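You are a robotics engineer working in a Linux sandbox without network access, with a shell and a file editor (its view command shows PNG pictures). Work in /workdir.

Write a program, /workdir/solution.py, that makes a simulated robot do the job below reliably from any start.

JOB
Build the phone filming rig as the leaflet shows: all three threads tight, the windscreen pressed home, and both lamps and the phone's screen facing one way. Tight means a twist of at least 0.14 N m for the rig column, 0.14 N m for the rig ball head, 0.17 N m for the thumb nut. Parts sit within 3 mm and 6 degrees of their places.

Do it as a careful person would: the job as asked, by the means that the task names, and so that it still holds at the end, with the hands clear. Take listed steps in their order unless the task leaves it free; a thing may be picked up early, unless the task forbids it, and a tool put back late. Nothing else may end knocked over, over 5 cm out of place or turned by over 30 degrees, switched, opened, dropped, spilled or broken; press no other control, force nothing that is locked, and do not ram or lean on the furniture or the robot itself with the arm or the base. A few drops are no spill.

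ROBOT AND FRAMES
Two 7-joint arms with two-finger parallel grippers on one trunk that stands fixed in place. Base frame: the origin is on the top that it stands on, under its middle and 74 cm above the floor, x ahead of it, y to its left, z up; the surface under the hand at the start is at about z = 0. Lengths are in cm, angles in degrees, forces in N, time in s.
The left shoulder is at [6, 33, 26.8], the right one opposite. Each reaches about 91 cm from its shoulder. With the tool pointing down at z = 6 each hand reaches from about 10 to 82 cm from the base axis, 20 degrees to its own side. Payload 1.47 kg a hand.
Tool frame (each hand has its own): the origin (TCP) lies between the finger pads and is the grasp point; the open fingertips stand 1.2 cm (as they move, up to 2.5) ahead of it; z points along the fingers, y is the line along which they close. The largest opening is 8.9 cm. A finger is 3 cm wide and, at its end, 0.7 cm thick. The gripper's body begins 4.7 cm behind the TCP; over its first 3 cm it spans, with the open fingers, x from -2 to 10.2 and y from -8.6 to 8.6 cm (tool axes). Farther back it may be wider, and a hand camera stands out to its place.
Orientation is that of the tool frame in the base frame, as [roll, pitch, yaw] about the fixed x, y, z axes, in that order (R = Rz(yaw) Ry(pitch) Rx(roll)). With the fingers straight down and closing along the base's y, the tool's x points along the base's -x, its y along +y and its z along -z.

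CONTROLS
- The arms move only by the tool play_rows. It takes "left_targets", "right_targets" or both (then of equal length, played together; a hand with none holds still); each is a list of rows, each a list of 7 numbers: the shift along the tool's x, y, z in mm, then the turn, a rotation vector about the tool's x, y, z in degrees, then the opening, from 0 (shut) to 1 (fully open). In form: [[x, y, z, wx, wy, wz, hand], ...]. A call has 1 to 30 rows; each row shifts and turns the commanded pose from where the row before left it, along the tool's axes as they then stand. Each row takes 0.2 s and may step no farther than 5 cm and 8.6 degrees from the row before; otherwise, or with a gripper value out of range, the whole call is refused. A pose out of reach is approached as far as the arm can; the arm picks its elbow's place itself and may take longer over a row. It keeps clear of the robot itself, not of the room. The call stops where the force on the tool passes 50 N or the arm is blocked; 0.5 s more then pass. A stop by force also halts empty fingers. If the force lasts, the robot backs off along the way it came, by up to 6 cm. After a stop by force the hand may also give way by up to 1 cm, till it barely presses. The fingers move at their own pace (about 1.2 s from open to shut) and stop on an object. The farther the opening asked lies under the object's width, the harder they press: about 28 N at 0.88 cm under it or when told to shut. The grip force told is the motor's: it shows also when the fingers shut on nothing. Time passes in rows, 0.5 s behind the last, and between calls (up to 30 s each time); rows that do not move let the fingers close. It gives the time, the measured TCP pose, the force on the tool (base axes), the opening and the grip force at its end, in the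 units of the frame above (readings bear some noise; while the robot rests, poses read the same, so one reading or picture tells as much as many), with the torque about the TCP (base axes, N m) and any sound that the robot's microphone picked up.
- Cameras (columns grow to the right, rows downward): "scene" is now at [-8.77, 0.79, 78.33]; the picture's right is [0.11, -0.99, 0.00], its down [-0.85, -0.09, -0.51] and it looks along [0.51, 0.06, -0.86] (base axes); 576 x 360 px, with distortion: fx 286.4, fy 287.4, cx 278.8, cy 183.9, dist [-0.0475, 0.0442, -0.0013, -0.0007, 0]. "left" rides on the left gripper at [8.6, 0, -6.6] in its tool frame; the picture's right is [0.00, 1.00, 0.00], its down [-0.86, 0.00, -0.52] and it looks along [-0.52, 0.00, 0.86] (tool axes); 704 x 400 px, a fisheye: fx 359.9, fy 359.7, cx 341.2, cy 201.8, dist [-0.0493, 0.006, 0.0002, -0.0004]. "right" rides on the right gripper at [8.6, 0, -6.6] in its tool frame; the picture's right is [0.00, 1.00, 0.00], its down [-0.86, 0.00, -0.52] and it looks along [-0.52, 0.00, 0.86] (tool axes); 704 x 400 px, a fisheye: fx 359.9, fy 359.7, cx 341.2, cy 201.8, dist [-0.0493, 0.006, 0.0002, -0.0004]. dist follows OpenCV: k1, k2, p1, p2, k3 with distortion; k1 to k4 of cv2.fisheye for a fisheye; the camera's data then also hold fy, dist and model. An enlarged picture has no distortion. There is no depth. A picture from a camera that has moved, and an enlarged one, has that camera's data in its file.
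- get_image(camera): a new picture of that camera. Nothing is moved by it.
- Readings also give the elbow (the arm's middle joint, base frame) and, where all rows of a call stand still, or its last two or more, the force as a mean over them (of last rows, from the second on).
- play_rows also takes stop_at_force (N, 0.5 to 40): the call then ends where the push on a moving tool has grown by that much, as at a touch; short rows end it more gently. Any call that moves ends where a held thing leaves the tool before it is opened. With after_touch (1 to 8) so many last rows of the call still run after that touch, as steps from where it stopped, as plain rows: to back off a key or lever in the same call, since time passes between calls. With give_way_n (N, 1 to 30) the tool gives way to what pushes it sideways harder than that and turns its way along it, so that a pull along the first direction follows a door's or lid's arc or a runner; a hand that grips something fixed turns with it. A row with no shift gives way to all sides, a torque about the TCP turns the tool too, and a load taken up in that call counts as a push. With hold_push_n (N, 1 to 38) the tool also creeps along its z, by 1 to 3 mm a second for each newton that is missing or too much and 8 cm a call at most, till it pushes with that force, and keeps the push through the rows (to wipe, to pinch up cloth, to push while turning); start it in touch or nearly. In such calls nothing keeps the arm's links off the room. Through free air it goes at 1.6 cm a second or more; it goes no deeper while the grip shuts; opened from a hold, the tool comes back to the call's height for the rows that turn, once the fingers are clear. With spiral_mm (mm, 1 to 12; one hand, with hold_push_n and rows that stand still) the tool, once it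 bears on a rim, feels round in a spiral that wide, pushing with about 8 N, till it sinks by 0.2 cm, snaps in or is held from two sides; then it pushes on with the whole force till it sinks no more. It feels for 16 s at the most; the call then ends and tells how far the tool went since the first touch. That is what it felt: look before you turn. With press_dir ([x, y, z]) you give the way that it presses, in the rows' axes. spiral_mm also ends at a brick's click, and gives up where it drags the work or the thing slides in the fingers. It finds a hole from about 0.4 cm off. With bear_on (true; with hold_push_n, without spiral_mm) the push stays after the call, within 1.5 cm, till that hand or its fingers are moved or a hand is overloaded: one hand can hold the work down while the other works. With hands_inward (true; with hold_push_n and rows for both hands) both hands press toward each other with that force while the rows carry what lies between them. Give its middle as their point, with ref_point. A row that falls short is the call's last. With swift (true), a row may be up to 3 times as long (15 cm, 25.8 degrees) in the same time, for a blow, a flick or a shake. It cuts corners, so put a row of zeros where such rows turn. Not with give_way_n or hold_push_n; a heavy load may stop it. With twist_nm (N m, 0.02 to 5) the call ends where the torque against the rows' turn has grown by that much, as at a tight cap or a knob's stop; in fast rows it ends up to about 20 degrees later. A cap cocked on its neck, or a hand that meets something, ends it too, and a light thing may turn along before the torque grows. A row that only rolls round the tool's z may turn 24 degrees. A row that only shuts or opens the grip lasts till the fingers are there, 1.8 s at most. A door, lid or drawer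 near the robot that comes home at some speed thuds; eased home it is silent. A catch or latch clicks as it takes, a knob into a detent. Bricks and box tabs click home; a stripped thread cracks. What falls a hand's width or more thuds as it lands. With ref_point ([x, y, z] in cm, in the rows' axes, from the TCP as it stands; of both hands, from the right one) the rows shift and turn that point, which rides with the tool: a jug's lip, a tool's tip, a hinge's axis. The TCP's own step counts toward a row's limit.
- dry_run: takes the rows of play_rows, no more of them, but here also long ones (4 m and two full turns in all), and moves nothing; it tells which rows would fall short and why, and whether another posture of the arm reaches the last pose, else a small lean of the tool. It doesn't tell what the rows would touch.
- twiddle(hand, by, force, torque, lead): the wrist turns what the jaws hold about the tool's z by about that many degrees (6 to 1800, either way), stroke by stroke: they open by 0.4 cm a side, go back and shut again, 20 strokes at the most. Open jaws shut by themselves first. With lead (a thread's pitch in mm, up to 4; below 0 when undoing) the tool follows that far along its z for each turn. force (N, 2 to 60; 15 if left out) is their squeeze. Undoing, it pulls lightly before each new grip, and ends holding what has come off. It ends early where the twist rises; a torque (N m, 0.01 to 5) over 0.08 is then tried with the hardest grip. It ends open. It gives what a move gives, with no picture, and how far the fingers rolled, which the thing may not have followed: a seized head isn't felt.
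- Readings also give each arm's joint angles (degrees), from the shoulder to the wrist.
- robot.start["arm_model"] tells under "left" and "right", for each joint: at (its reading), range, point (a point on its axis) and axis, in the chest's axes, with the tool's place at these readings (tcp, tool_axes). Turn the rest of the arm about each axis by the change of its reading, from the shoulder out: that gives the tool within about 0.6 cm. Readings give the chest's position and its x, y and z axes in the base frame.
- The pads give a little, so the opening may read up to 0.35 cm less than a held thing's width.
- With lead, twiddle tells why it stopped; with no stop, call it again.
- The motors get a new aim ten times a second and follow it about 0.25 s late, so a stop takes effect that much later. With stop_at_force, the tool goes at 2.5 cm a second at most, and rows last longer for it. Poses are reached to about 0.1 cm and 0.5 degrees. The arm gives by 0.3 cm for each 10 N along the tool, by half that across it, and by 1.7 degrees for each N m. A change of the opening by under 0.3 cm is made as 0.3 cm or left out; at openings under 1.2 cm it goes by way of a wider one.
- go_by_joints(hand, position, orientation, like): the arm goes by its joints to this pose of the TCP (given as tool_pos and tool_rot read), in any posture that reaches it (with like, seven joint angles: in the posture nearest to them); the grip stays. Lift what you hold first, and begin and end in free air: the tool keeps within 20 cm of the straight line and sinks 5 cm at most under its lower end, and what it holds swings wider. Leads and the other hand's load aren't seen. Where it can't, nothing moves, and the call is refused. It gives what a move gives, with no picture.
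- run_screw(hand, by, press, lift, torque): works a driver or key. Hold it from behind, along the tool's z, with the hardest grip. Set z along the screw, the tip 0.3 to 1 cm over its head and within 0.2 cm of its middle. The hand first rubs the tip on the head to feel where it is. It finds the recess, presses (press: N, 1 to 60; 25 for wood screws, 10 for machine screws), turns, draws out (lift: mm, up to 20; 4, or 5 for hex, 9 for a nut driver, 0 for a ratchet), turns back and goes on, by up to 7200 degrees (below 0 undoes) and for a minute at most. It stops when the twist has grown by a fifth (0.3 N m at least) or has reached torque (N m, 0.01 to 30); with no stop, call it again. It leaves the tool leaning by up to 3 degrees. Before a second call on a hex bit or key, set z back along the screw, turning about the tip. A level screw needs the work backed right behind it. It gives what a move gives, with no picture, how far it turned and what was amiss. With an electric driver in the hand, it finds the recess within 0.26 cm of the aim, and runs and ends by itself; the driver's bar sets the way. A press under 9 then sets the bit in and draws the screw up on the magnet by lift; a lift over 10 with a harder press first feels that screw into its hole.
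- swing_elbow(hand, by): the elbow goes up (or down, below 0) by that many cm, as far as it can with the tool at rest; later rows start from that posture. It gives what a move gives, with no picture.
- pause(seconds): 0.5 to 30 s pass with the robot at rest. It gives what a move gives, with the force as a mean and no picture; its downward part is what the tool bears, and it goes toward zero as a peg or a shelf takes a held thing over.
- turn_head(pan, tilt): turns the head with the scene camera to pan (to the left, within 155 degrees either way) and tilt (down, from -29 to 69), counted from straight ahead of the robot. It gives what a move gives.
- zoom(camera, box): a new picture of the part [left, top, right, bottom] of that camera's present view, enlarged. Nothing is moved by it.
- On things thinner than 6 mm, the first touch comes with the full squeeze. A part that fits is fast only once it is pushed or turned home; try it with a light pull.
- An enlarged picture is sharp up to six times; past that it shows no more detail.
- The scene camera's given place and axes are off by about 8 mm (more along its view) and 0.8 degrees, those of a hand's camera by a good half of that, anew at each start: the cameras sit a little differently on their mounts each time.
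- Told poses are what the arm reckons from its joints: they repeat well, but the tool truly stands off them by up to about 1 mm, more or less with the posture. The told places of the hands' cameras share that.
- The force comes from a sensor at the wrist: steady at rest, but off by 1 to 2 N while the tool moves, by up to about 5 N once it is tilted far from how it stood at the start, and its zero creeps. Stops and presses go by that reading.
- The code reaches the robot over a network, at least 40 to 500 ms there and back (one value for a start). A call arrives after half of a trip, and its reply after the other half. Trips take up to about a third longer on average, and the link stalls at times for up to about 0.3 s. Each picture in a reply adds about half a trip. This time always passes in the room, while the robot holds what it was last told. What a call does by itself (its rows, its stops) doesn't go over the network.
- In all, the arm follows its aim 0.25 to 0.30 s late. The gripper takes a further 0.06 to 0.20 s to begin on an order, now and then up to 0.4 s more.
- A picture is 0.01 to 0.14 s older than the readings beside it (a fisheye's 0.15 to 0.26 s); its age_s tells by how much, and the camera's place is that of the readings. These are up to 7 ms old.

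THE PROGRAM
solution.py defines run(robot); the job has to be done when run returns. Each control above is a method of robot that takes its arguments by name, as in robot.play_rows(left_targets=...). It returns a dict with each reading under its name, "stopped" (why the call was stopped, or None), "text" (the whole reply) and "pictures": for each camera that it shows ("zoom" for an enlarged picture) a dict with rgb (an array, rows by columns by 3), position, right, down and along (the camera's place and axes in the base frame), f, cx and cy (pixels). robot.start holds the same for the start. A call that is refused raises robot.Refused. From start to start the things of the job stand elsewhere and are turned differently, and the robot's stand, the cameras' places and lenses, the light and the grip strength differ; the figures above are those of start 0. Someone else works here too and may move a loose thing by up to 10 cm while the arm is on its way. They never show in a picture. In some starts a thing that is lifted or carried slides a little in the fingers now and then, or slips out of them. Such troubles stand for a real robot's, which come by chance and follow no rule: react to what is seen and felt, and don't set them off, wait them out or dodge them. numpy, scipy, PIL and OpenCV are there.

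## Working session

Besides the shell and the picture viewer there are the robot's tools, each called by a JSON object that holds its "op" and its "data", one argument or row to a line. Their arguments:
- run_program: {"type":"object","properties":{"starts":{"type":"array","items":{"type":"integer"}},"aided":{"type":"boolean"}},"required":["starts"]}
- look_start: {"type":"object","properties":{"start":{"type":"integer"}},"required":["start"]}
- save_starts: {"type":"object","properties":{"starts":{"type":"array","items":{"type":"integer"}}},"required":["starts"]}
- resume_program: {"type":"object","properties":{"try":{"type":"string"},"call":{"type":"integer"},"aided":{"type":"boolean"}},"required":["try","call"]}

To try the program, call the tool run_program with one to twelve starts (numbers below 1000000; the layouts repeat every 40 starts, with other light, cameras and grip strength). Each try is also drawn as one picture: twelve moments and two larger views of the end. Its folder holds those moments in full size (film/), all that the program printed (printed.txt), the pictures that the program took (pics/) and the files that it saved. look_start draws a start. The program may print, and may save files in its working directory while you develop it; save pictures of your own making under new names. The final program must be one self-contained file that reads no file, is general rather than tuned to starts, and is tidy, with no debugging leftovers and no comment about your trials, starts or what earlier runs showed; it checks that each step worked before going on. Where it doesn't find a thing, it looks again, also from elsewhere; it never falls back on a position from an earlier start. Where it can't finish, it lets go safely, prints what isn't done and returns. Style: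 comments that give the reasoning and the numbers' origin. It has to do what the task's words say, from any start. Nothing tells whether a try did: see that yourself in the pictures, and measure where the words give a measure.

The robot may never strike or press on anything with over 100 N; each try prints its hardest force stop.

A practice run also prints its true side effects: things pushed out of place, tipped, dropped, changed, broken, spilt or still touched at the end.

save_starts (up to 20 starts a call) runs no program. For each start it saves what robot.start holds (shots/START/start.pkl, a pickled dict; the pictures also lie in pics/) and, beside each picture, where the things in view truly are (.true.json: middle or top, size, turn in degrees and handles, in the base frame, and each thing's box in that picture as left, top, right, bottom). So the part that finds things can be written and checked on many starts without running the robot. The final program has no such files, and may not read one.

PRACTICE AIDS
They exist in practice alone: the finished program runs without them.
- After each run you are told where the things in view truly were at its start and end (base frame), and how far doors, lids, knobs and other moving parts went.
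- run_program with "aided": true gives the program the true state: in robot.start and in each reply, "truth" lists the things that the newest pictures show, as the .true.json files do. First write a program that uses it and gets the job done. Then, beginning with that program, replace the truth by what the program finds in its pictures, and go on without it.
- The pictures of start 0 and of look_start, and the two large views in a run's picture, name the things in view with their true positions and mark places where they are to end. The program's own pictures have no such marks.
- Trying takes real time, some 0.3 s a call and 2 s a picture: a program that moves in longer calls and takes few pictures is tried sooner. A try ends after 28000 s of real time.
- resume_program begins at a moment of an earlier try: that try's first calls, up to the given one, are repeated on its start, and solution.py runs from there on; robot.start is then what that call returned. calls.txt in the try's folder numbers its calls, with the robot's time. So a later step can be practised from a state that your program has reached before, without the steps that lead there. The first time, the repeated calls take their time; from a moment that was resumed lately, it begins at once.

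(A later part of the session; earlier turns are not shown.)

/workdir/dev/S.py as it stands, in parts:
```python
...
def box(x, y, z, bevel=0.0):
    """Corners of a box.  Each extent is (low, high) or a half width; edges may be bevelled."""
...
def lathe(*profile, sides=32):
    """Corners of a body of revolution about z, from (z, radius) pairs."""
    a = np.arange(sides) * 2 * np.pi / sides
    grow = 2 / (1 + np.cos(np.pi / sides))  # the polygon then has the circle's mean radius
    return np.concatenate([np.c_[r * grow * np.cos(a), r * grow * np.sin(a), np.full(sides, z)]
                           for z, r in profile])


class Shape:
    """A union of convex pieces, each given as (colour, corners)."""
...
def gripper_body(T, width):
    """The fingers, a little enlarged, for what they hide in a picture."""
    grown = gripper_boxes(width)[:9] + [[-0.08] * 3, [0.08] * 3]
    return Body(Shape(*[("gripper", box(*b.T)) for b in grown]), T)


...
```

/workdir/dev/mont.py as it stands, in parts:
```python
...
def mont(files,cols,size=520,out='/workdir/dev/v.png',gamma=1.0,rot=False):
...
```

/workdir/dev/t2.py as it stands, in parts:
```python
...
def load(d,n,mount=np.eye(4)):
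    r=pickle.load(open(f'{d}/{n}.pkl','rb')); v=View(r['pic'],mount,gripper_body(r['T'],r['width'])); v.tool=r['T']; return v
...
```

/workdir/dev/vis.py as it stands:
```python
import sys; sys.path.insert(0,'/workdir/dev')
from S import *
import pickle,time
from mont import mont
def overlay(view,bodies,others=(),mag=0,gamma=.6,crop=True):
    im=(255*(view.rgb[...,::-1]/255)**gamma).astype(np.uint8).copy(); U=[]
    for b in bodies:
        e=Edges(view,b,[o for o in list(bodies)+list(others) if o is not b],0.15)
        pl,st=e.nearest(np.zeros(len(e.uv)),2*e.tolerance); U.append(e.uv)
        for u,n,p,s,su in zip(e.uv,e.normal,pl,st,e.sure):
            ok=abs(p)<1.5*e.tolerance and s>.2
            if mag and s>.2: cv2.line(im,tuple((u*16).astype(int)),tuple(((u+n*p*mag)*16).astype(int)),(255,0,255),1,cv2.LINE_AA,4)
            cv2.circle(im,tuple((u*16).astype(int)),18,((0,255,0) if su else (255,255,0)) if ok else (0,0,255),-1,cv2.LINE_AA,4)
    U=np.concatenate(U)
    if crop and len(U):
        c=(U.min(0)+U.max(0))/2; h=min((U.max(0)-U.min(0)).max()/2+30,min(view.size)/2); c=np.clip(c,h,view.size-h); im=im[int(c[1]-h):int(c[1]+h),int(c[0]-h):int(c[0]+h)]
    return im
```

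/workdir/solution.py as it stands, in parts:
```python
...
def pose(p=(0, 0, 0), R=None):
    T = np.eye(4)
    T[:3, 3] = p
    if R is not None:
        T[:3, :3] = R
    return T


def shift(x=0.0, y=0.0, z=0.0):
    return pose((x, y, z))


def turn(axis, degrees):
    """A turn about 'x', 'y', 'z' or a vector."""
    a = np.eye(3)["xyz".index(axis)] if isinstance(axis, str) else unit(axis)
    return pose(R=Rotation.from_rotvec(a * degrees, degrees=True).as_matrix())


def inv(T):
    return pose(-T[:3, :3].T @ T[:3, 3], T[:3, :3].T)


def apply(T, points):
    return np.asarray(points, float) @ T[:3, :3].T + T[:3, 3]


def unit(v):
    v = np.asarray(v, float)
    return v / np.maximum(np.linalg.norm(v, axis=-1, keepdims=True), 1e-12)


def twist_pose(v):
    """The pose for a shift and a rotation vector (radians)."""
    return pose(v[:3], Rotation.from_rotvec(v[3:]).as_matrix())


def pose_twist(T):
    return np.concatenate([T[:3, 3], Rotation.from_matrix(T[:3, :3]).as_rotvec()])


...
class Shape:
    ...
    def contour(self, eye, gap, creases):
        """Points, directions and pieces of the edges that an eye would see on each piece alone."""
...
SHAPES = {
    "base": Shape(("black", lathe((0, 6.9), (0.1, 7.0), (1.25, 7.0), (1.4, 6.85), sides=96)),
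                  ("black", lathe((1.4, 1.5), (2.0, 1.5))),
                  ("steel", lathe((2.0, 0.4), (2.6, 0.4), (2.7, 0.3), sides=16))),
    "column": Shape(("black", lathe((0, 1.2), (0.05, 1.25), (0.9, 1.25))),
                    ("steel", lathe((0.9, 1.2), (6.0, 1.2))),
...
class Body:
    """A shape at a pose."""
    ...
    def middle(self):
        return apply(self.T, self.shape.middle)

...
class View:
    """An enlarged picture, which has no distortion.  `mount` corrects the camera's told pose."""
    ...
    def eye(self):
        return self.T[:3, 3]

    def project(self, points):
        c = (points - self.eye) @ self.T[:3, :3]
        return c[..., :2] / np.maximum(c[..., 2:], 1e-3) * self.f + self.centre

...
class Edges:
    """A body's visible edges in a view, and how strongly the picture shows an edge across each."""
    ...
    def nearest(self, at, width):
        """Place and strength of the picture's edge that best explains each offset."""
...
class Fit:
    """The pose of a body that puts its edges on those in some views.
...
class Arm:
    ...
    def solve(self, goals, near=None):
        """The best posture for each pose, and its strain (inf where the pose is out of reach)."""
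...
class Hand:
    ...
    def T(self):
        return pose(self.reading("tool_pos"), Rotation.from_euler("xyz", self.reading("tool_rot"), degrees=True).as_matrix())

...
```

View /workdir/dev/v.png

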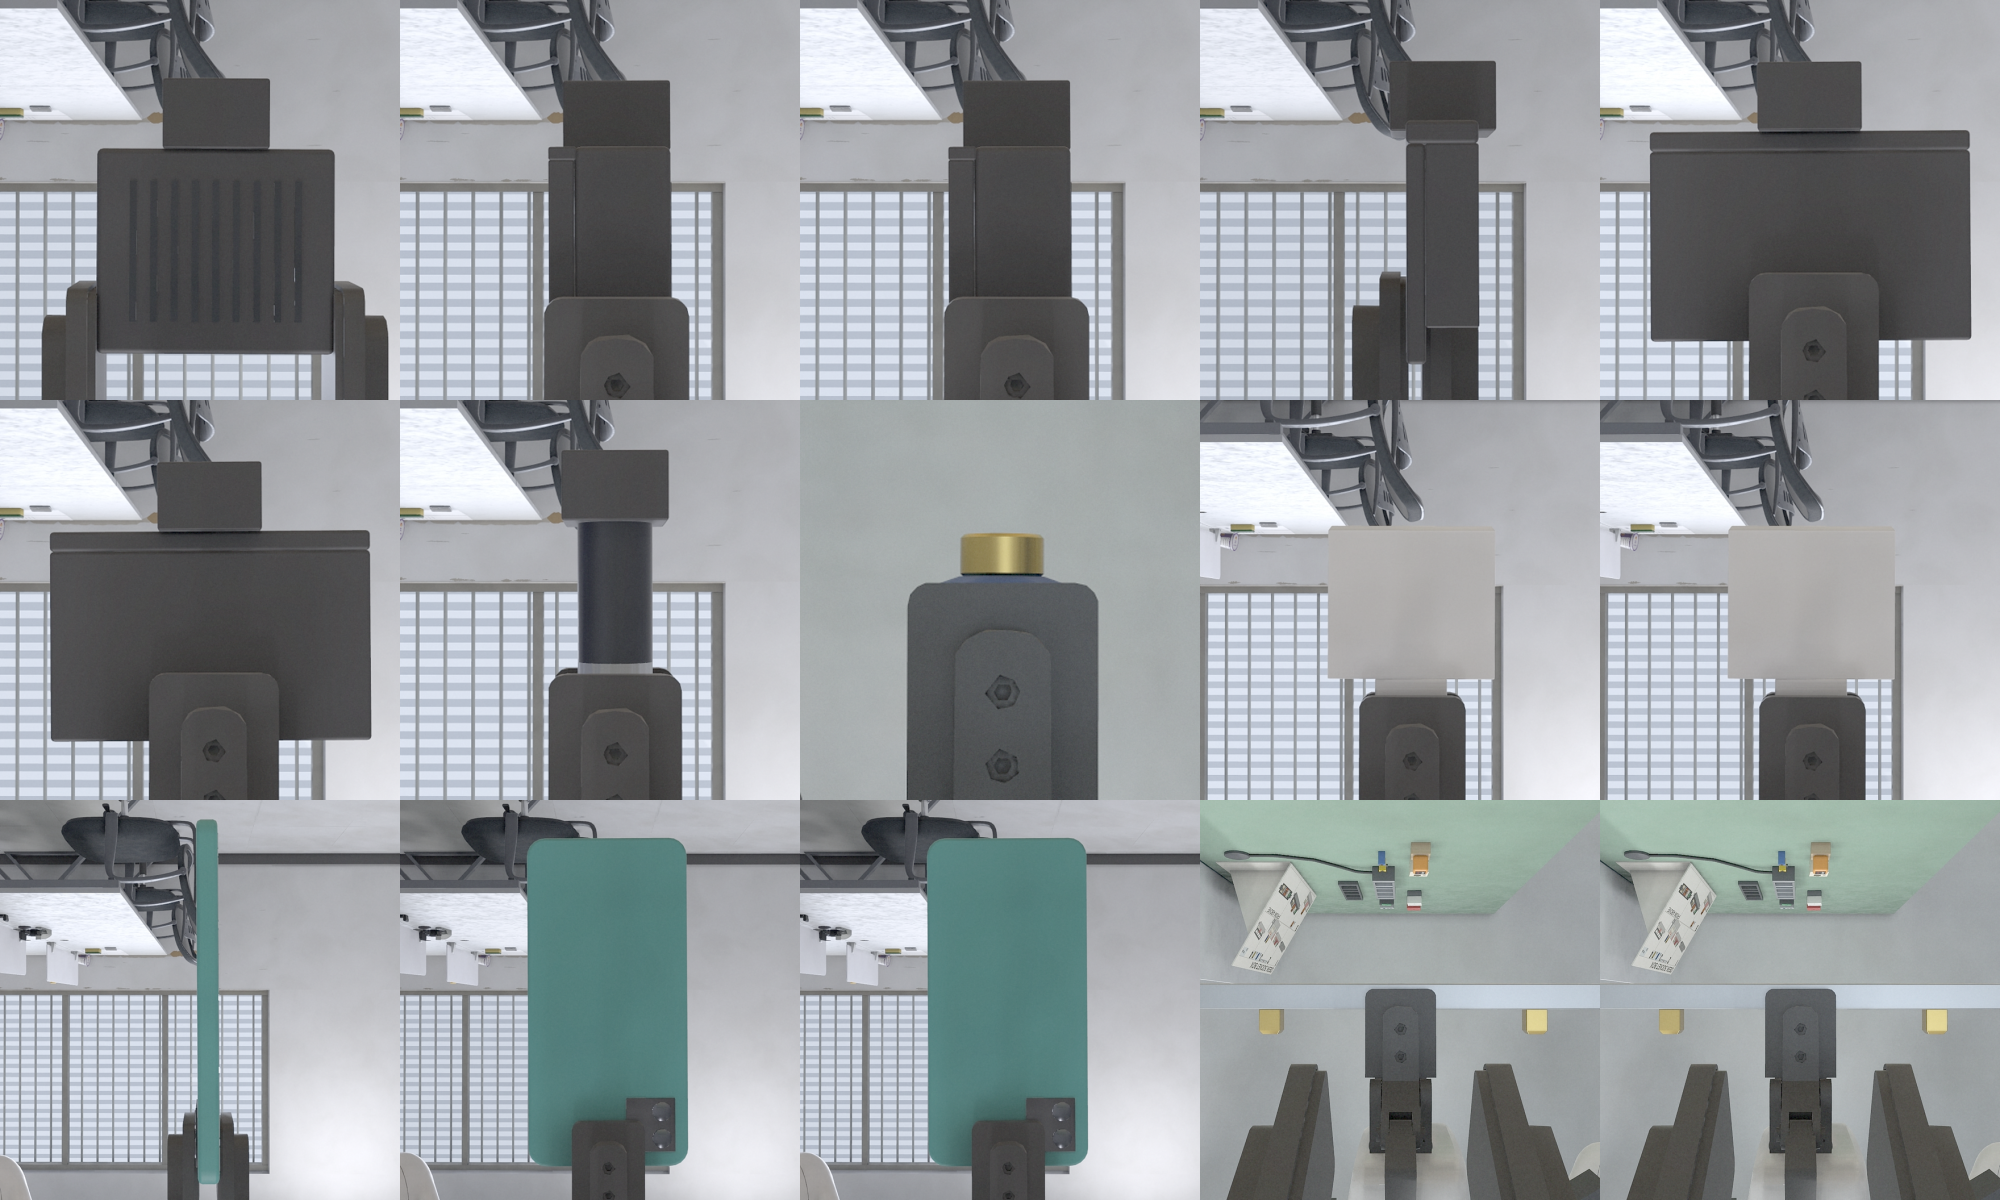

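```bash
cd /workdir && cat > dev/shapefit.py <<'E'
from t2 import *
from scipy.spatial import cKDTree
def mounts(d,c):
    out={}
    for side in('left','right'):
        vs=[load(d,f'cal_{side}{k}') for k in range(8)]; obs=[]
        for v in vs:
            b=Body(SHAPES['base'],shift(*c)); f=Fit([v],b,[],b.T,[.5,.5,.5,1,1,1e-3]); L=inv(v.told)@f.T
            obs.append((v.told,apply(L,[0,0,1.0]),L[:3,2]))
        def res(x):
            M=twist_pose(x[:6]); r=[]
            for told,p,n in obs:
                r+=list((apply(told@M,p)-[x[6],x[7],1.0])/.03)+list(((told@M)[:3,:3]@n)[:2]/np.radians(.3))
            return np.concatenate([r,x[:3]/.4,x[3:6]/np.radians(.45)])
        out[side]=twist_pose(least_squares(res,[0,0,0,0,0,0,*c]).x[:6])
    return out
def shapefit(make,p0,groups,sig=.15,iters=4,show=True):
    """groups: list of dict(views,T,sigma,(others)); pose shared within a group, each view may shift a bit"""
    names=list(p0); x=np.array([p0[n] for n in names],float); x0=x.copy()
    for it in range(iters):
        shape=make(**dict(zip(names,x))); meas=[]
        for g in groups:
            b=Body(shape,g['T']); 
            if it==0 or 'Ts' not in g: g['Ts']=[g['T']]*len(g['views'])
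            for i,v in enumerate(g['views']):
                b=Body(shape,g['Ts'][i])
                if it==0: b.T=g['Ts'][i]=Fit([v],b,g.get('others',[]),pose(b.middle()),g['sigma']).T
                e=Edges(v,b,g.get('others',[]),.3); w=[4,3,2,1.5,1.5,1.5][it]
                pl,st=e.nearest(np.zeros(len(e.uv)),w*e.tolerance); k=(st>.3)&(abs(pl)<2*w*e.tolerance)
                meas.append((g,i,v,e.uv[k]+e.normal[k]*pl[k,None],e.normal[k],e.owner[k],e.weight[k],e.tolerance))
        def contours(shape,T,v):
            P,A,O,R=shape.contour(apply(inv(T),v.eye),.02,True); uv=v.project(apply(T,P)); t=unit(v.project(apply(T,P+.01*A))-uv); return uv,t,O
        def one(shape,m,T):
            g,i,v,uv,n,o,w,tol=m; U,t,O=contours(shape,T,v); r=np.zeros(len(uv))
            for k in set(o):
                a=o==k; c=O==k; n2=t[c][:,::-1]*[1,-1]
                F=lambda u,n:np.c_[u,25*(n[:,0]**2-n[:,1]**2),50*n[:,0]*n[:,1]]
                j=cKDTree(F(U[c],n2)).query(F(uv[a],n[a]))[1]; nn=n2[j]*np.sign((n2[j]*n[a]).sum(1))[:,None]
                r[a]=((U[c][j]-uv[a])*nn).sum(1)
            return r/tol*np.sqrt(w)
        N=len(x)+6*len(meas); H=np.zeros((N,N)); gr=np.zeros(N); sh=[make(**dict(zip(names,x+.02*e))) for e in np.eye(len(x))]; rr=[]
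        for a,m in enumerate(meas):
            g,i=m[:2]; T=g['Ts'][i]; r=one(shape,m,T); C=pose(apply(T,shape.middle)); rr.append(r)
            Jx=np.stack([(one(s,m,T)-r)/.02 for s in sh],1); st=np.array([.02]*3+[.003]*3)
            Jp=np.stack([(one(shape,m,C@twist_pose(st*e)@inv(C)@T)-r)/(st@e) for e in np.eye(6)],1)
            J=np.zeros((len(r),N)); J[:,:len(x)]=Jx; s=slice(len(x)+6*a,len(x)+6*a+6); J[:,s]=Jp
            w=1/(1+r**2)**2; H+=J.T@(J*w[:,None]); gr+=J.T@(w*r)
        # priors: views of a group agree with each other; group near its start
        a=0
        for g in groups:
            n=len(g['views']); C=pose(apply(g['T'],shape.middle)); tw=np.array([pose_twist(inv(C)@T@inv(g['T'])@C) for T in g['Ts']])
            S=np.array(g['sigma'],float); S[3:]=np.radians(S[3:]); I=np.array([.03]*3+[.004]*3)
            for d in range(6):
                cov=np.eye(n)*I[d]**2+S[d]**2; P=np.linalg.inv(cov)*20; idx=len(x)+6*(a+np.arange(n))+d
                H[np.ix_(idx,idx)]+=P; gr[idx]+=P@tw[:,d]
            a+=n
        H[:len(x),:len(x)]+=np.eye(len(x))/sig**2*3; gr[:len(x)]+=(x-x0)/sig**2*3
        d=-np.linalg.solve(H,gr); x=x+d[:len(x)]
        for a,m in enumerate(meas):
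            g,i=m[:2]; T=g['Ts'][i]; C=pose(apply(T,shape.middle)); g['Ts'][i]=C@twist_pose(d[len(x)+6*a:][:6])@inv(C)@T
    sd=np.sqrt(np.diag(np.linalg.inv(H)))[:len(x)]*3
    print(' '.join(f'{n}={v:.2f}({s:.2f})' for n,v,s in zip(names,x,sd)),'| med',np.median(abs(np.concatenate(rr))).round(2))
    shape=make(**dict(zip(names,x)))
    return [overlay(v,[Body(shape,T)],g.get('others',[])) for g in groups for v,T in zip(g['views'],g['Ts'])]
M=mounts('runs/010_start0',(37.5,5.5))
def V7(n,side): return View(pickle.load(open('runs/007_start0/'+n+'.pkl','rb')),M[side])
def lying(c,u,mid,tilt=90): return pose(c)@turn('z',u)@turn('y',tilt)@shift(z=-mid)
E
grep -n "side\|hand" runs/007_start0/solution.py | tail -12; grep -n "def run" -A45 runs/009_start0/solution.py | cut -c1-220
```

```text
33:    "tool pose so that the hand camera at pos looks at target; picture's down is along `up`"
54:def handcam(b,h):
61:    c=handcam(b,h);u=proj(c,P)[0];w=rad/np.linalg.norm(np.array(P)-c['position'])*c['f']
116:def run(robot):
117-    b=B(robot); T={}
118-    for t in robot.start['truth']: T[t['name']+('2' if t['name'] in T else '')]=t
119-    for h,o,sg,items in (('right','left',1,(('video lamp',7.3,90,7.4,4.5),('rig microphone',8.0,0,4,4.5),('phone cradle',7.8,0,3.5,4.5),('white lamp filter',9.3,0,2.5,5.5),('teal phone',15.8,0,3,8))),('left','right',
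120-        p,R=campose(np.array([32.,sg*22,36.]),[32,-sg*5,36],up=(0,0,1)); goj(b,o,p,R)
121-        for n,z,dy,w0,dz in items:
122-            t=T[n]; P=[*t['centre'][:2],z]; Rg=Rz(t['yaw']+dy)@DOWN
123-            if n=='phone cradle': P=list(np.array(P)+Rz(t['yaw'])@[0,.5,0])
124-            if n=='cross bar': P=list(np.array(P)+Rz(t['yaw'])@[0,0,0])
125-            grab(b,h,P,Rg,w0)
126-            for k,Rv in enumerate((Rz(90)@DOWN,Rz(0)@DOWN,Rx(sg*75)@Rz(0)@DOWN)):
127-                if n=='cross bar' and k==0: continue
128-                c=np.array([32,-sg*5,36.])
129-                goj(b,h,c-Rv[:,2]*dz,Rv); robot.pause(seconds=.5)
130-                nm=n.split()[-1]+str(k)
131-                zoomat(b,o,c,dz+.5 if n!='cross bar' else 9,nm); pickle.dump(b.pose(h),open(nm+'_T.pkl','wb'))
132-                if k==1: zoomat(b,h,c,8,nm+'own')
133-            back(b,h,P,Rg,w0)
134-        goj(b,h,[25,-sg*45,38],Rz(180)@DOWN)
```

```bash
cd /workdir && cat > dev/t4.py <<'E'
from shapefit import *
S7=[.4,.4,.1,2,2,3]
def bh(r0=1.65,z0=.9,r1=1.6,z1=3.0,z2=3.6,r2=1.15,zb=3.9,rb=1.15,rs=.45,zp=5.5,zq=6.2,rp=1.95,rt=.27,zt=7.9,zk=2.2,k0=2.2,k1=2.9,rk=.65):
    return Shape(("black",lathe((0,r0-.08),(.08,r0),(z0,r0))),("black",lathe((z0,r1),(z1,r1),(z2,r2))),
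      ("steel",lathe(*[(zb+rb*np.sin(a),rb*np.cos(a)) for a in np.radians([-30,-10,10,30,50,70])],sides=24)),
      ("steel",lathe((4.5,rs),(zp,rs),sides=16)),("black",lathe((zp,rp-.1),(zp+.1,rp),(zq-.1,rp),(zq,rp-.1))),("steel",lathe((zq,rt),(zt-.1,rt),(zt,rt-.08),sides=12)),
      ("black",apply(shift(z=zk)@turn('x',KS*90),lathe((k0,rk-.12),(k0+.12,rk),(k1-.12,rk),(k1,rk-.12),sides=16))))
import inspect
def P(f): return {k:v.default for k,v in inspect.signature(f).parameters.items()}
ims=[]
KS=-1
T=lying([46.9,35.2,1.9],67,3.95,87)
ims+=shapefit(bh,P(bh),[dict(views=[V7(f'rig_ball_head{i}','left') for i in range(3)],T=T,sigma=S7)],iters=6)
def base(h=1.4,rb=1.5,zb=2.0,rs=.4,zs=2.7,b=.15):
    return Shape(("black", lathe((0, 6.9), (0.1, 7.0), (h-b, 7.0), (h, 7-b), sides=96)),("black", lathe((h, rb), (zb, rb))),("steel", lathe((zb, rs), (zs-.1, rs), (zs, rs-.1), sides=16)))
vs=[V7(f'weighted_rig_base{i}','left') for i in range(3)]+[load('runs/010_start0',f'cal_{s}{k}',M[s]) for s in M for k in (3,4,6)]
ims+=shapefit(base,P(base),[dict(views=vs,T=shift(37.5,5.5),sigma=[.2,.2,.02,.1,.1,.1])],iters=5,sig=.3)[2:5]
def col(r0=1.25,z0=.9,r1=1.2,z1=6.,rs=.4,zs=6.7):
    return Shape(("black", lathe((0, r0-.05), (0.05, r0), (z0, r0))),("steel", lathe((z0, r1), (z1, r1))),("steel", lathe((z1, rs), (zs-.1, rs), (zs, rs-.1), sides=16)))
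ims+=shapefit(col,P(col),[dict(views=[V7(f'rig_column{i}','left') for i in range(3)],T=lying([50,14,1.2],117,3.35),sigma=S7)])
def ws(r=1.7,z1=3.2,r2=1.5,z2=3.9,r3=1.,z3=4.45,r4=.3,z4=4.7): return Shape(("red", lathe((0,r),(z1,r),(z2,r2),(z3,r3),(z4,r4))))
ims+=shapefit(ws,P(ws),[dict(views=[V7(f'foam_windscreen_{i}','right') for i in range(3)],T=lying([26,2.8,1.7],155,2.35),sigma=S7)])
mont(ims,4,400)
E
cd dev && time python3 t4.py
```

```text
Traceback (most recent call last):
  File "/workdir/dev/t4.py", line 1, in <module>
    from shapefit import *
  File "/workdir/dev/shapefit.py", line 65, in <module>
    M=mounts('runs/010_start0',(37.5,5.5))
  File "/workdir/dev/shapefit.py", line 6, in mounts
    vs=[load(d,f'cal_{side}{k}') for k in range(8)]; obs=[]
        ~~~~^^^^^^^^^^^^^^^^^^^^
  File "/workdir/dev/t2.py", line 4, in load
    r=pickle.load(open(f'{d}/{n}.pkl','rb')); v=View(r['pic'],mount,gripper_body(r['T'],r['width'])); v.tool=r['T']; return v
                  ~~~~^^^^^^^^^^^^^^^^^^^^^
FileNotFoundError: [Errno 2] No such file or directory: 'runs/010_start0/cal_left0.pkl'

real	0m0.558s
user	0m0.649s
sys	0m0.040s
```

View /workdir/dev/v.png

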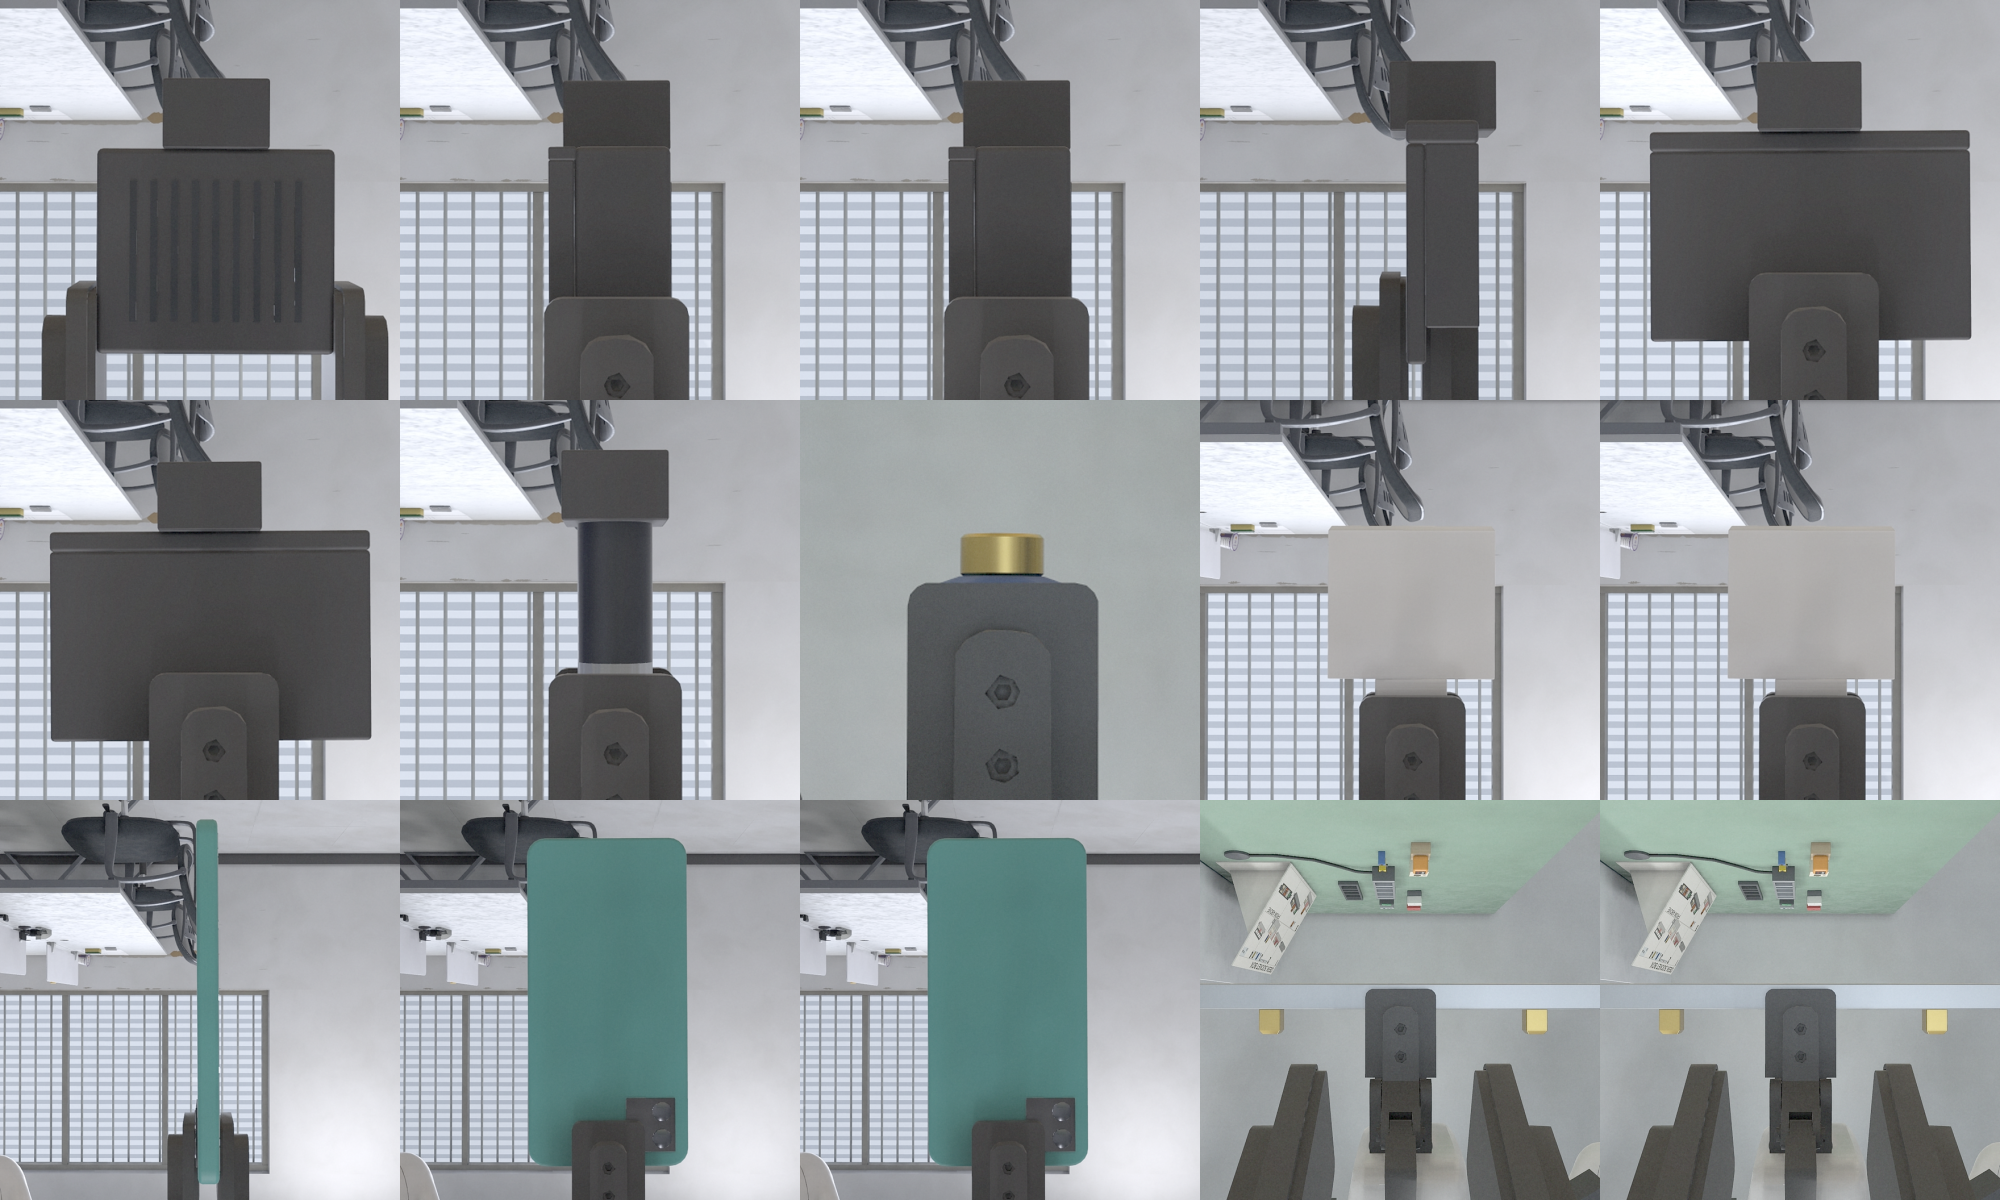

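```bash
cd /workdir && time python3 dev/t4.py
```

```text
r0=1.69(0.02) z0=0.89(0.19) r1=1.70(0.01) z1=3.07(0.08) z2=3.69(0.06) r2=1.29(0.06) zb=3.77(0.05) rb=1.17(0.03) rs=0.44(0.02) zp=5.37(0.02) zq=6.16(0.02) rp=1.97(0.02) rt=0.26(0.01) zt=7.81(0.04) zk=2.13(0.03) k0=2.17(0.02) k1=2.91(0.02) rk=0.66(0.03) | med 0.59
h=1.58(0.03) rb=1.51(0.01) zb=1.85(0.03) rs=0.38(0.01) zs=2.69(0.05) b=0.32(0.03) | med 0.2
r0=1.24(0.01) z0=0.89(0.02) r1=1.20(0.01) z1=6.02(0.02) rs=0.39(0.02) zs=6.72(0.03) | med 0.18
r=1.70(0.01) z1=3.13(0.13) r2=1.58(0.03) z2=3.83(0.07) r3=1.18(0.06) z3=4.39(0.04) r4=0.47(0.10) z4=4.69(0.03) | med 0.17
real	0m5.951s
user	0m9.219s
sys	0m0.383s
```

View /workdir/dev/v.png

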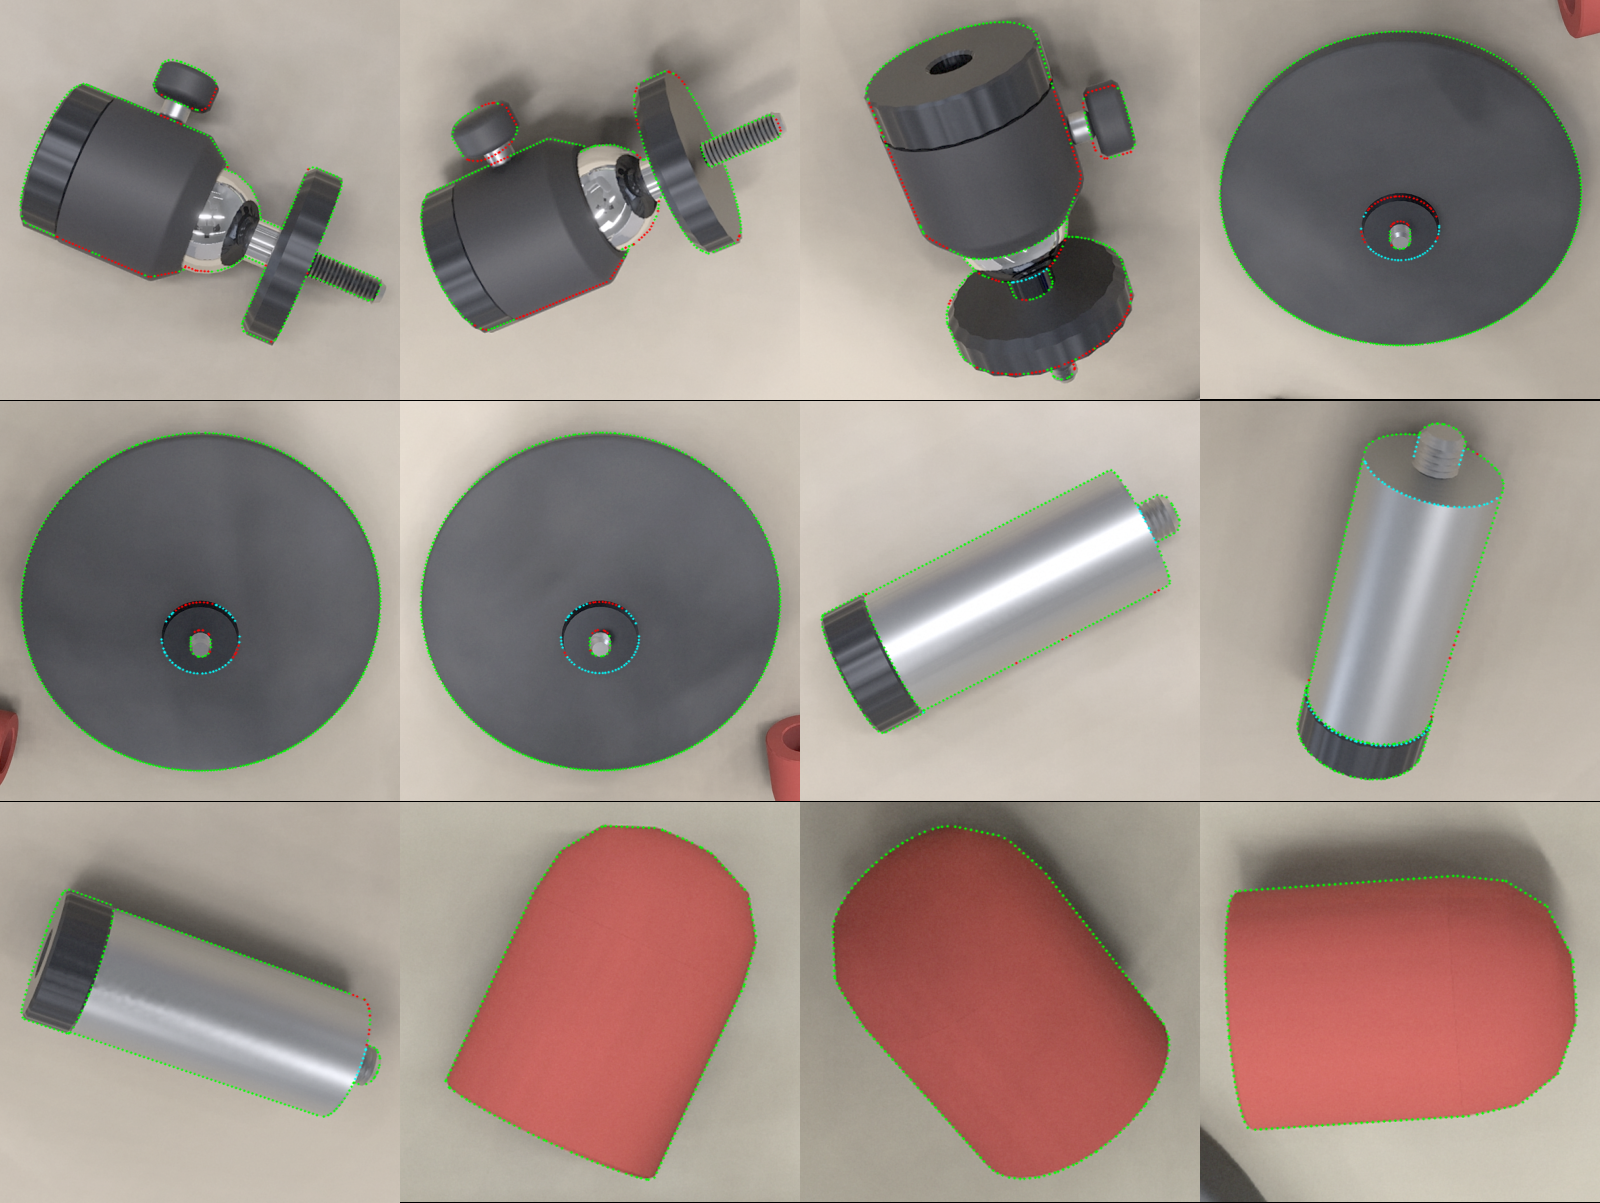

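```bash
cd /workdir && cat > dev/t4.py <<'E'
from shapefit import *
import inspect
def P(f): return {k:v.default for k,v in inspect.signature(f).parameters.items()}
S7=[.4,.4,.1,2,2,3]
def bh(r0=1.73,r1=1.75,z1=3.1,z2=3.7,r2=1.3,zb=3.8,rb=1.2,rs=.45,zp=5.4,zq=6.2,rp=1.98,rt=.27,zt=7.9,zk=2.2,k0=2.2,k1=2.9,rk=.65,ka=0.):
    z0=.9
    return Shape(("black",lathe((0,r0-.08),(.08,r0),(z0,r0))),("black",lathe((z0,r1),(z1,r1),(z2,r2))),
      ("steel",lathe(*[(zb+rb*np.sin(a),rb*np.cos(a)) for a in np.radians([-30,-10,10,30,50,70])],sides=24)),
      ("steel",lathe((4.5,rs),(zp,rs),sides=16)),("black",lathe((zp,rp-.1),(zp+.1,rp),(zq-.1,rp),(zq,rp-.1))),("steel",lathe((zq,rt),(zt-.1,rt),(zt,rt-.08),sides=12)),
      ("black",apply(shift(z=zk)@turn('z',ka*20)@turn('x',-90),lathe((k0,rk-.12),(k0+.12,rk),(k1-.12,rk),(k1,rk-.12),sides=16))))
ims=[]
T=lying([46.9,35.2,1.9],67,3.95,87)
ims+=shapefit(bh,P(bh),[dict(views=[V7(f'rig_ball_head{i}','left') for i in range(3)],T=T,sigma=S7)],iters=6,sig=.3)
def base(h=1.6,rb=1.5,zb=2.0,rs=.4,zs=2.7,b=.3,b2=.3):
    return Shape(("black", lathe((0, 6.9), (0.1, 7.0), (h-b, 7.0), (h, 7-b2), sides=96)),("black", lathe((h, rb), (zb, rb))),("steel", lathe((zb, rs), (zs-.1, rs), (zs, rs-.1), sides=16)))
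vs=[V7(f'weighted_rig_base{i}','left') for i in range(3)]+[load('runs/010_start0',f'cal_{s}{k}',M[s]) for s in M for k in (3,4,6)]
ims+=shapefit(base,P(base),[dict(views=vs,T=shift(37.5,5.5),sigma=[.2,.2,.02,.1,.1,.1])],iters=5,sig=.3)[3:4]
def held(n,z,yaw,side='right',dy=0,ks=(0,1),own=True):
    gs=[]; other='left' if side=='right' else 'right'; d='runs/009_start0/'
    for k in ks:
        p,R=pickle.load(open(f'{d}{n}{k}_T.pkl','rb')); Tt=pose(p,R); T=Tt@inv(shift(0,dy,z)@turn('z',yaw)@turn('y',180))
        gb=gripper_body(Tt,W[n]); vs=[View(pickle.load(open(f'{d}{n}{k}.pkl','rb')),M[other],gb)]
        gs.append(dict(views=vs,T=T,sigma=[.25,.25,.25,1,1,1]))
        if k==1 and own: gs.append(dict(views=[View(pickle.load(open(f'{d}{n}1own.pkl','rb')),M[side],gb)],T=T,sigma=[.25,.25,.25,1,1,1]))
    return gs
W=dict(lamp=5.8,microphone=1.9,cradle=.4,filter=.3,phone=.84,nut=2.4,bar=2.8)
def lamp(f=1.3,zf=1.7,w=2.9,yb=1.3,y1=-.95,y2=-1.6,y3=-1.4,wi=2.6,wl=2.2,zl=6.5,zs=2.0,zt=6.7,zr=6.7):
    m=lambda c:[("black",c),("black",c*[-1,1,1])]
    return Shape(("black", box(f, f, (0, zf), 0.05)), ("black", box(w, (y1, yb), (zf, zt), 0.12)),*m(box((wi,w),(y2,y1),(zs,zr),.04)),*m(box((wl,wi),(y2,y3),(zs,zl))),("black", box(w, (y2,y1), (zf, zs), 0.04)))
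if __name__=='__main__':
  gs=[dict(views=[V7(f'video_lamp_{i}','right') for i in range(3)],T=shift(40.9,-16.6)@turn('z',-48),sigma=S7),dict(views=[V7(f'video_lamp2_{i}','right') for i in range(3)],T=shift(50.55,-5)@turn('z',101),sigma=S7)]
  for g in gs:
    q=[]
    for a in (0,180):
        b=Body(lamp(),g['T']@turn('z',a)); q.append(np.mean([Fit([v],b,[],b.T,S7).quality for v in g['views']]))
    print(q); g['T']=g['T']@turn('z',180*np.argmax(q))
  ims+=shapefit(lamp,P(lamp),gs,iters=5)
  mont(ims[:4]+ims[4:],5,380)
E
python3 dev/t4.py
```

```text
r0=1.74(0.01) r1=1.75(0.01) z1=3.10(0.04) z2=3.63(0.05) r2=1.33(0.05) zb=3.70(0.04) rb=1.21(0.02) rs=0.42(0.02) zp=5.35(0.02) zq=6.14(0.02) rp=1.99(0.01) rt=0.26(0.01) zt=7.92(0.03) zk=2.11(0.02) k0=2.21(0.02) k1=2.92(0.02) rk=0.70(0.01) ka=-0.23(0.07) | med 0.3
h=1.62(0.03) rb=1.47(0.01) zb=1.91(0.04) rs=0.39(0.01) zs=2.68(0.05) b=0.35(0.02) b2=0.38(0.12) | med 0.18
[np.float64(0.8514441649119059), np.float64(0.6978153785069784)]
[np.float64(0.8673024972279867), np.float64(0.6767447789510092)]
f=1.27(0.02) zf=1.76(0.04) w=2.90(0.01) yb=1.20(0.02) y1=-1.00(0.02) y2=-1.58(0.02) y3=-1.39(0.03) wi=2.58(0.04) wl=2.19(0.01) zl=6.61(0.04) zs=1.94(0.20) zt=6.73(0.03) zr=6.74(0.03) | med 0.21
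```

View /workdir/dev/v.png

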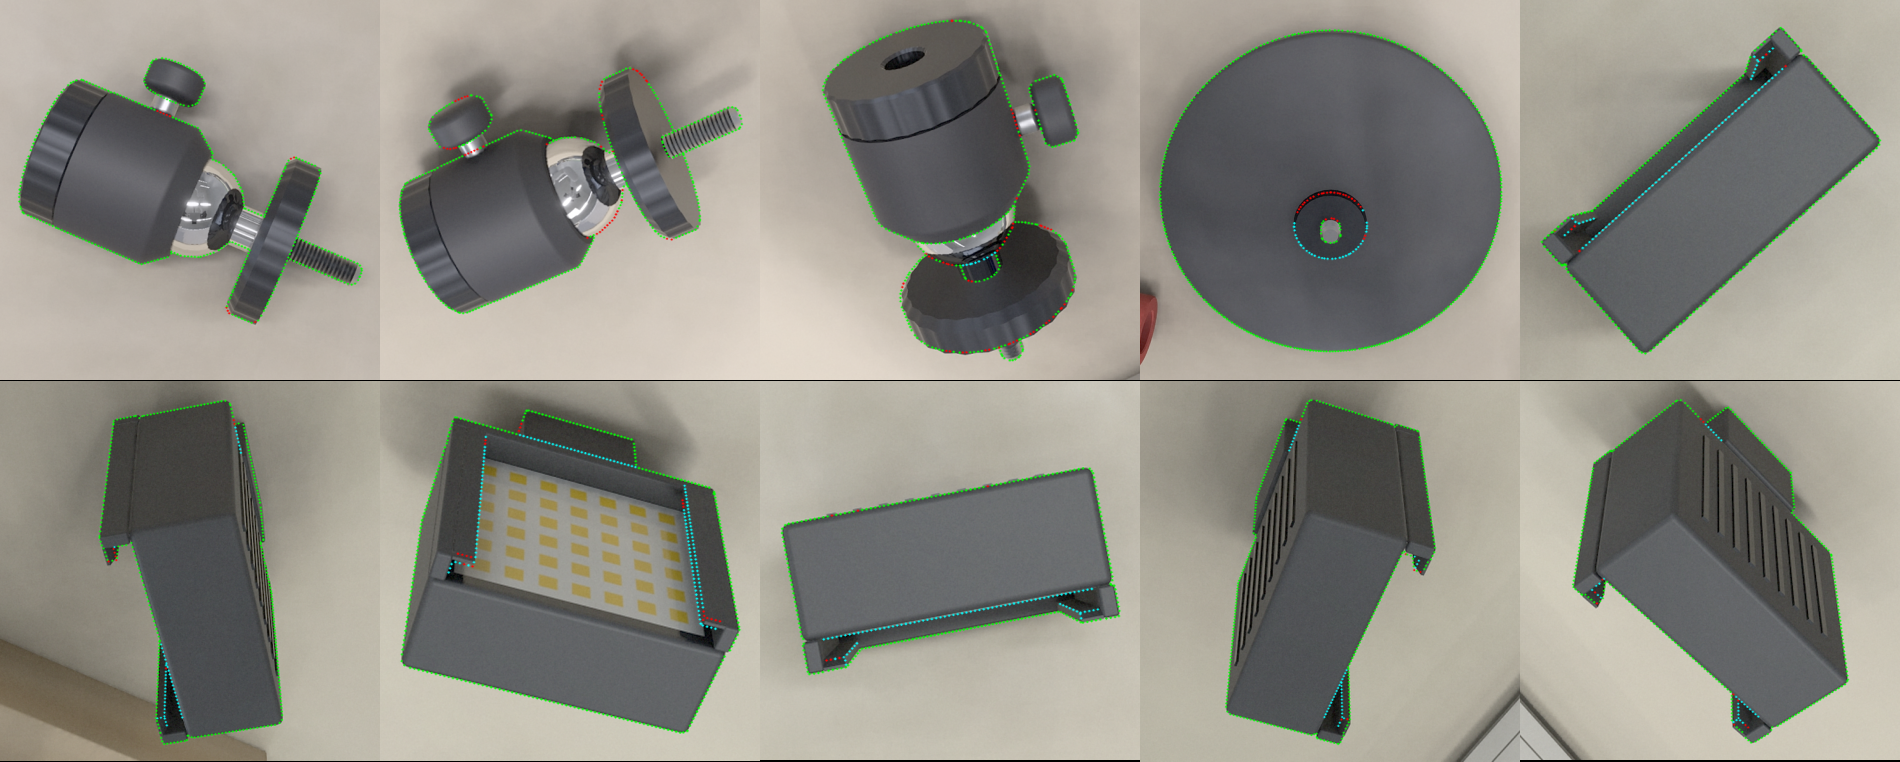

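```bash
cd /workdir && sed -i 's/^ims+=shapefit(bh/#&/; s/^ims+=shapefit(base/#&/' dev/t4.py && cat > dev/t5.py <<'E'
from t4 import *
ims=[]
m=lambda c:[("black",c),("black",c*[-1,1,1])]
def cradle(f=1.3,zf=1.7,w=4.05,y0=-.7,y1=-.5,y2=.5,y3=.9,zb=2.2,zt=7.,zr=6.2,wi=3.65,wl=3.1,zl=6.0):
    return Shape(("black", box(f, f, (0, zf), 0.05)),("black", box(w, (y0,y3), (zf,zb), 0.08)),("black", box(w, (y2,y3), (zb,zt), 0.1)),*m(box((wi,w),(y0,y2),(zb,zr),.04)),*m(box((wl,wi),(y0,y1),(zb,zl))))
gs=[dict(views=[V7(f'phone_cradle_{i}','right') for i in range(3)],T=shift(31.1,-31.3)@turn('z',33),sigma=S7)]
H=held('cradle',7.8,0,dy=.7)
def choose(gs,shape,alts):
    for g in gs:
        q=[np.mean([Fit([v],Body(shape,g['T']@A),[],g['T'],g['sigma']).quality for v in g['views']]) for A in alts]; g['T']=g['T']@alts[np.argmax(q)]; print(np.round(q,2),end=' ')
    print()
choose(H,cradle(),[np.eye(4),shift(0,.7)@turn('z',180)@shift(0,-.7)])
ims+=shapefit(cradle,P(cradle),gs+H,iters=5)
def mic(f=1.3,zf=1.7,r=.95,z1=5.2,r2=.93,z2=7.35,r3=.75,zt=7.6): return Shape(("black", box(f, f, (0, zf), 0.05)), ("black", lathe((zf,r),(z1,r))),("steel", lathe((z1,r2),(z2,r2),(zt,r3))))
ims+=shapefit(mic,P(mic),[dict(views=[V7(f'rig_microphone_{i}','right') for i in range(3)],T=shift(23.9,-14.5)@turn('z',164),sigma=S7)]+held('microphone',8.0,0),iters=5)[1:4]
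def nut(r0=.75,z0=.75,z1=.9,r=1.16,z2=1.95,r2=.85,zt=2.1): return Shape(("brass", lathe((0, r0-.07), (0.06, r0), (z0,r0))),("blue", lathe((z0, 0.7), (z1,r), (z2,r), (zt,r2))))
ims+=shapefit(nut,P(nut),[dict(views=[V7(f'thumb_nut{i}','left') for i in range(3)],T=shift(34,28.3),sigma=S7)]+held('nut',3.4,0,'left'),iters=5)[2:]
def bar(L=16.2,w=1.4,h=1.2,p1=6.6,p2=15.,a=.5,z1=2.2,b=.35,zt=2.4):
    return Shape(("steel", box(L,w,(0,h), 0.05)),*[("brass", [x,0,0] + np.concatenate([box(a,a,(h,z1)), box(b,b,(h,zt))])) for x in (-p2,-p1,p1,p2)])
ims+=shapefit(bar,P(bar),[dict(views=[V7(f'cross_bar{i}','left') for i in range(3)],T=shift(36.6,45.3)@turn('z',174),sigma=[.4,.4,.1,1,.3,1])]+held('bar',2.8,0,'left',ks=(1,)),iters=5)[1:]
def phone(t=.42,r=.8,w=3.6,h=14.8):
    return Shape(("teal", np.concatenate([apply(shift(x, 0, z) @ turn("x", 90), lathe((-t, r-.1), (-t+.12, r), (t-.12, r), (t, r-.1), sides=16)) for x in (r-w,w-r) for z in (r,h-r)])))
ims+=shapefit(phone,P(phone),held('phone',15.2,0),iters=5)[2:]
def filt(w=2.55,t=.15,h=4.7,wt=1.1,zt=6.4): return Shape(('white', np.concatenate([box(w,t,(0.12,h)), box(w-.12, 0.07, (0,h))])),('white', box(wt,t,(h,zt))))
ims+=shapefit(filt,P(filt),held('filter',7.7,0),iters=5)[1:]
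ims+=[(255*(V7(f'orange_lamp_filter_{i}','right').rgb[...,::-1]/255)**.6).astype(np.uint8) for i in range(3)]
mont(ims,6,330)
E
python3 dev/t5.py
```

```text
[0.98 0.55] [0.99 0.77] [0.99 0.23] 
f=1.30(0.01) zf=1.70(0.02) w=4.06(0.01) y0=-0.68(0.01) y1=-0.48(0.03) y2=0.47(0.03) y3=0.90(0.01) zb=2.19(0.05) zt=7.01(0.02) zr=6.20(0.04) wi=3.67(0.04) wl=3.16(0.02) zl=6.06(0.06) | med 0.09
f=1.30(0.01) zf=1.71(0.03) r=0.94(0.01) z1=5.23(0.02) r2=0.95(0.01) z2=7.31(0.04) r3=0.72(0.03) zt=7.64(0.04) | med 0.13
r0=0.74(0.01) z0=0.74(0.02) z1=0.88(0.02) r=1.17(0.01) z2=1.97(0.03) r2=0.85(0.14) zt=2.09(0.03) | med 0.4
L=16.23(0.23) w=1.37(0.01) h=1.20(0.01) p1=6.49(0.02) p2=14.97(0.13) a=0.49(0.01) z1=2.22(0.05) b=0.32(0.11) zt=2.38(0.04) | med 0.22
t=0.43(0.01) r=0.78(0.06) w=3.62(0.02) h=14.88(0.06) | med 0.18
w=2.59(0.02) t=0.15(0.01) h=4.75(0.03) wt=1.11(0.03) zt=6.39(0.09) | med 0.15
```

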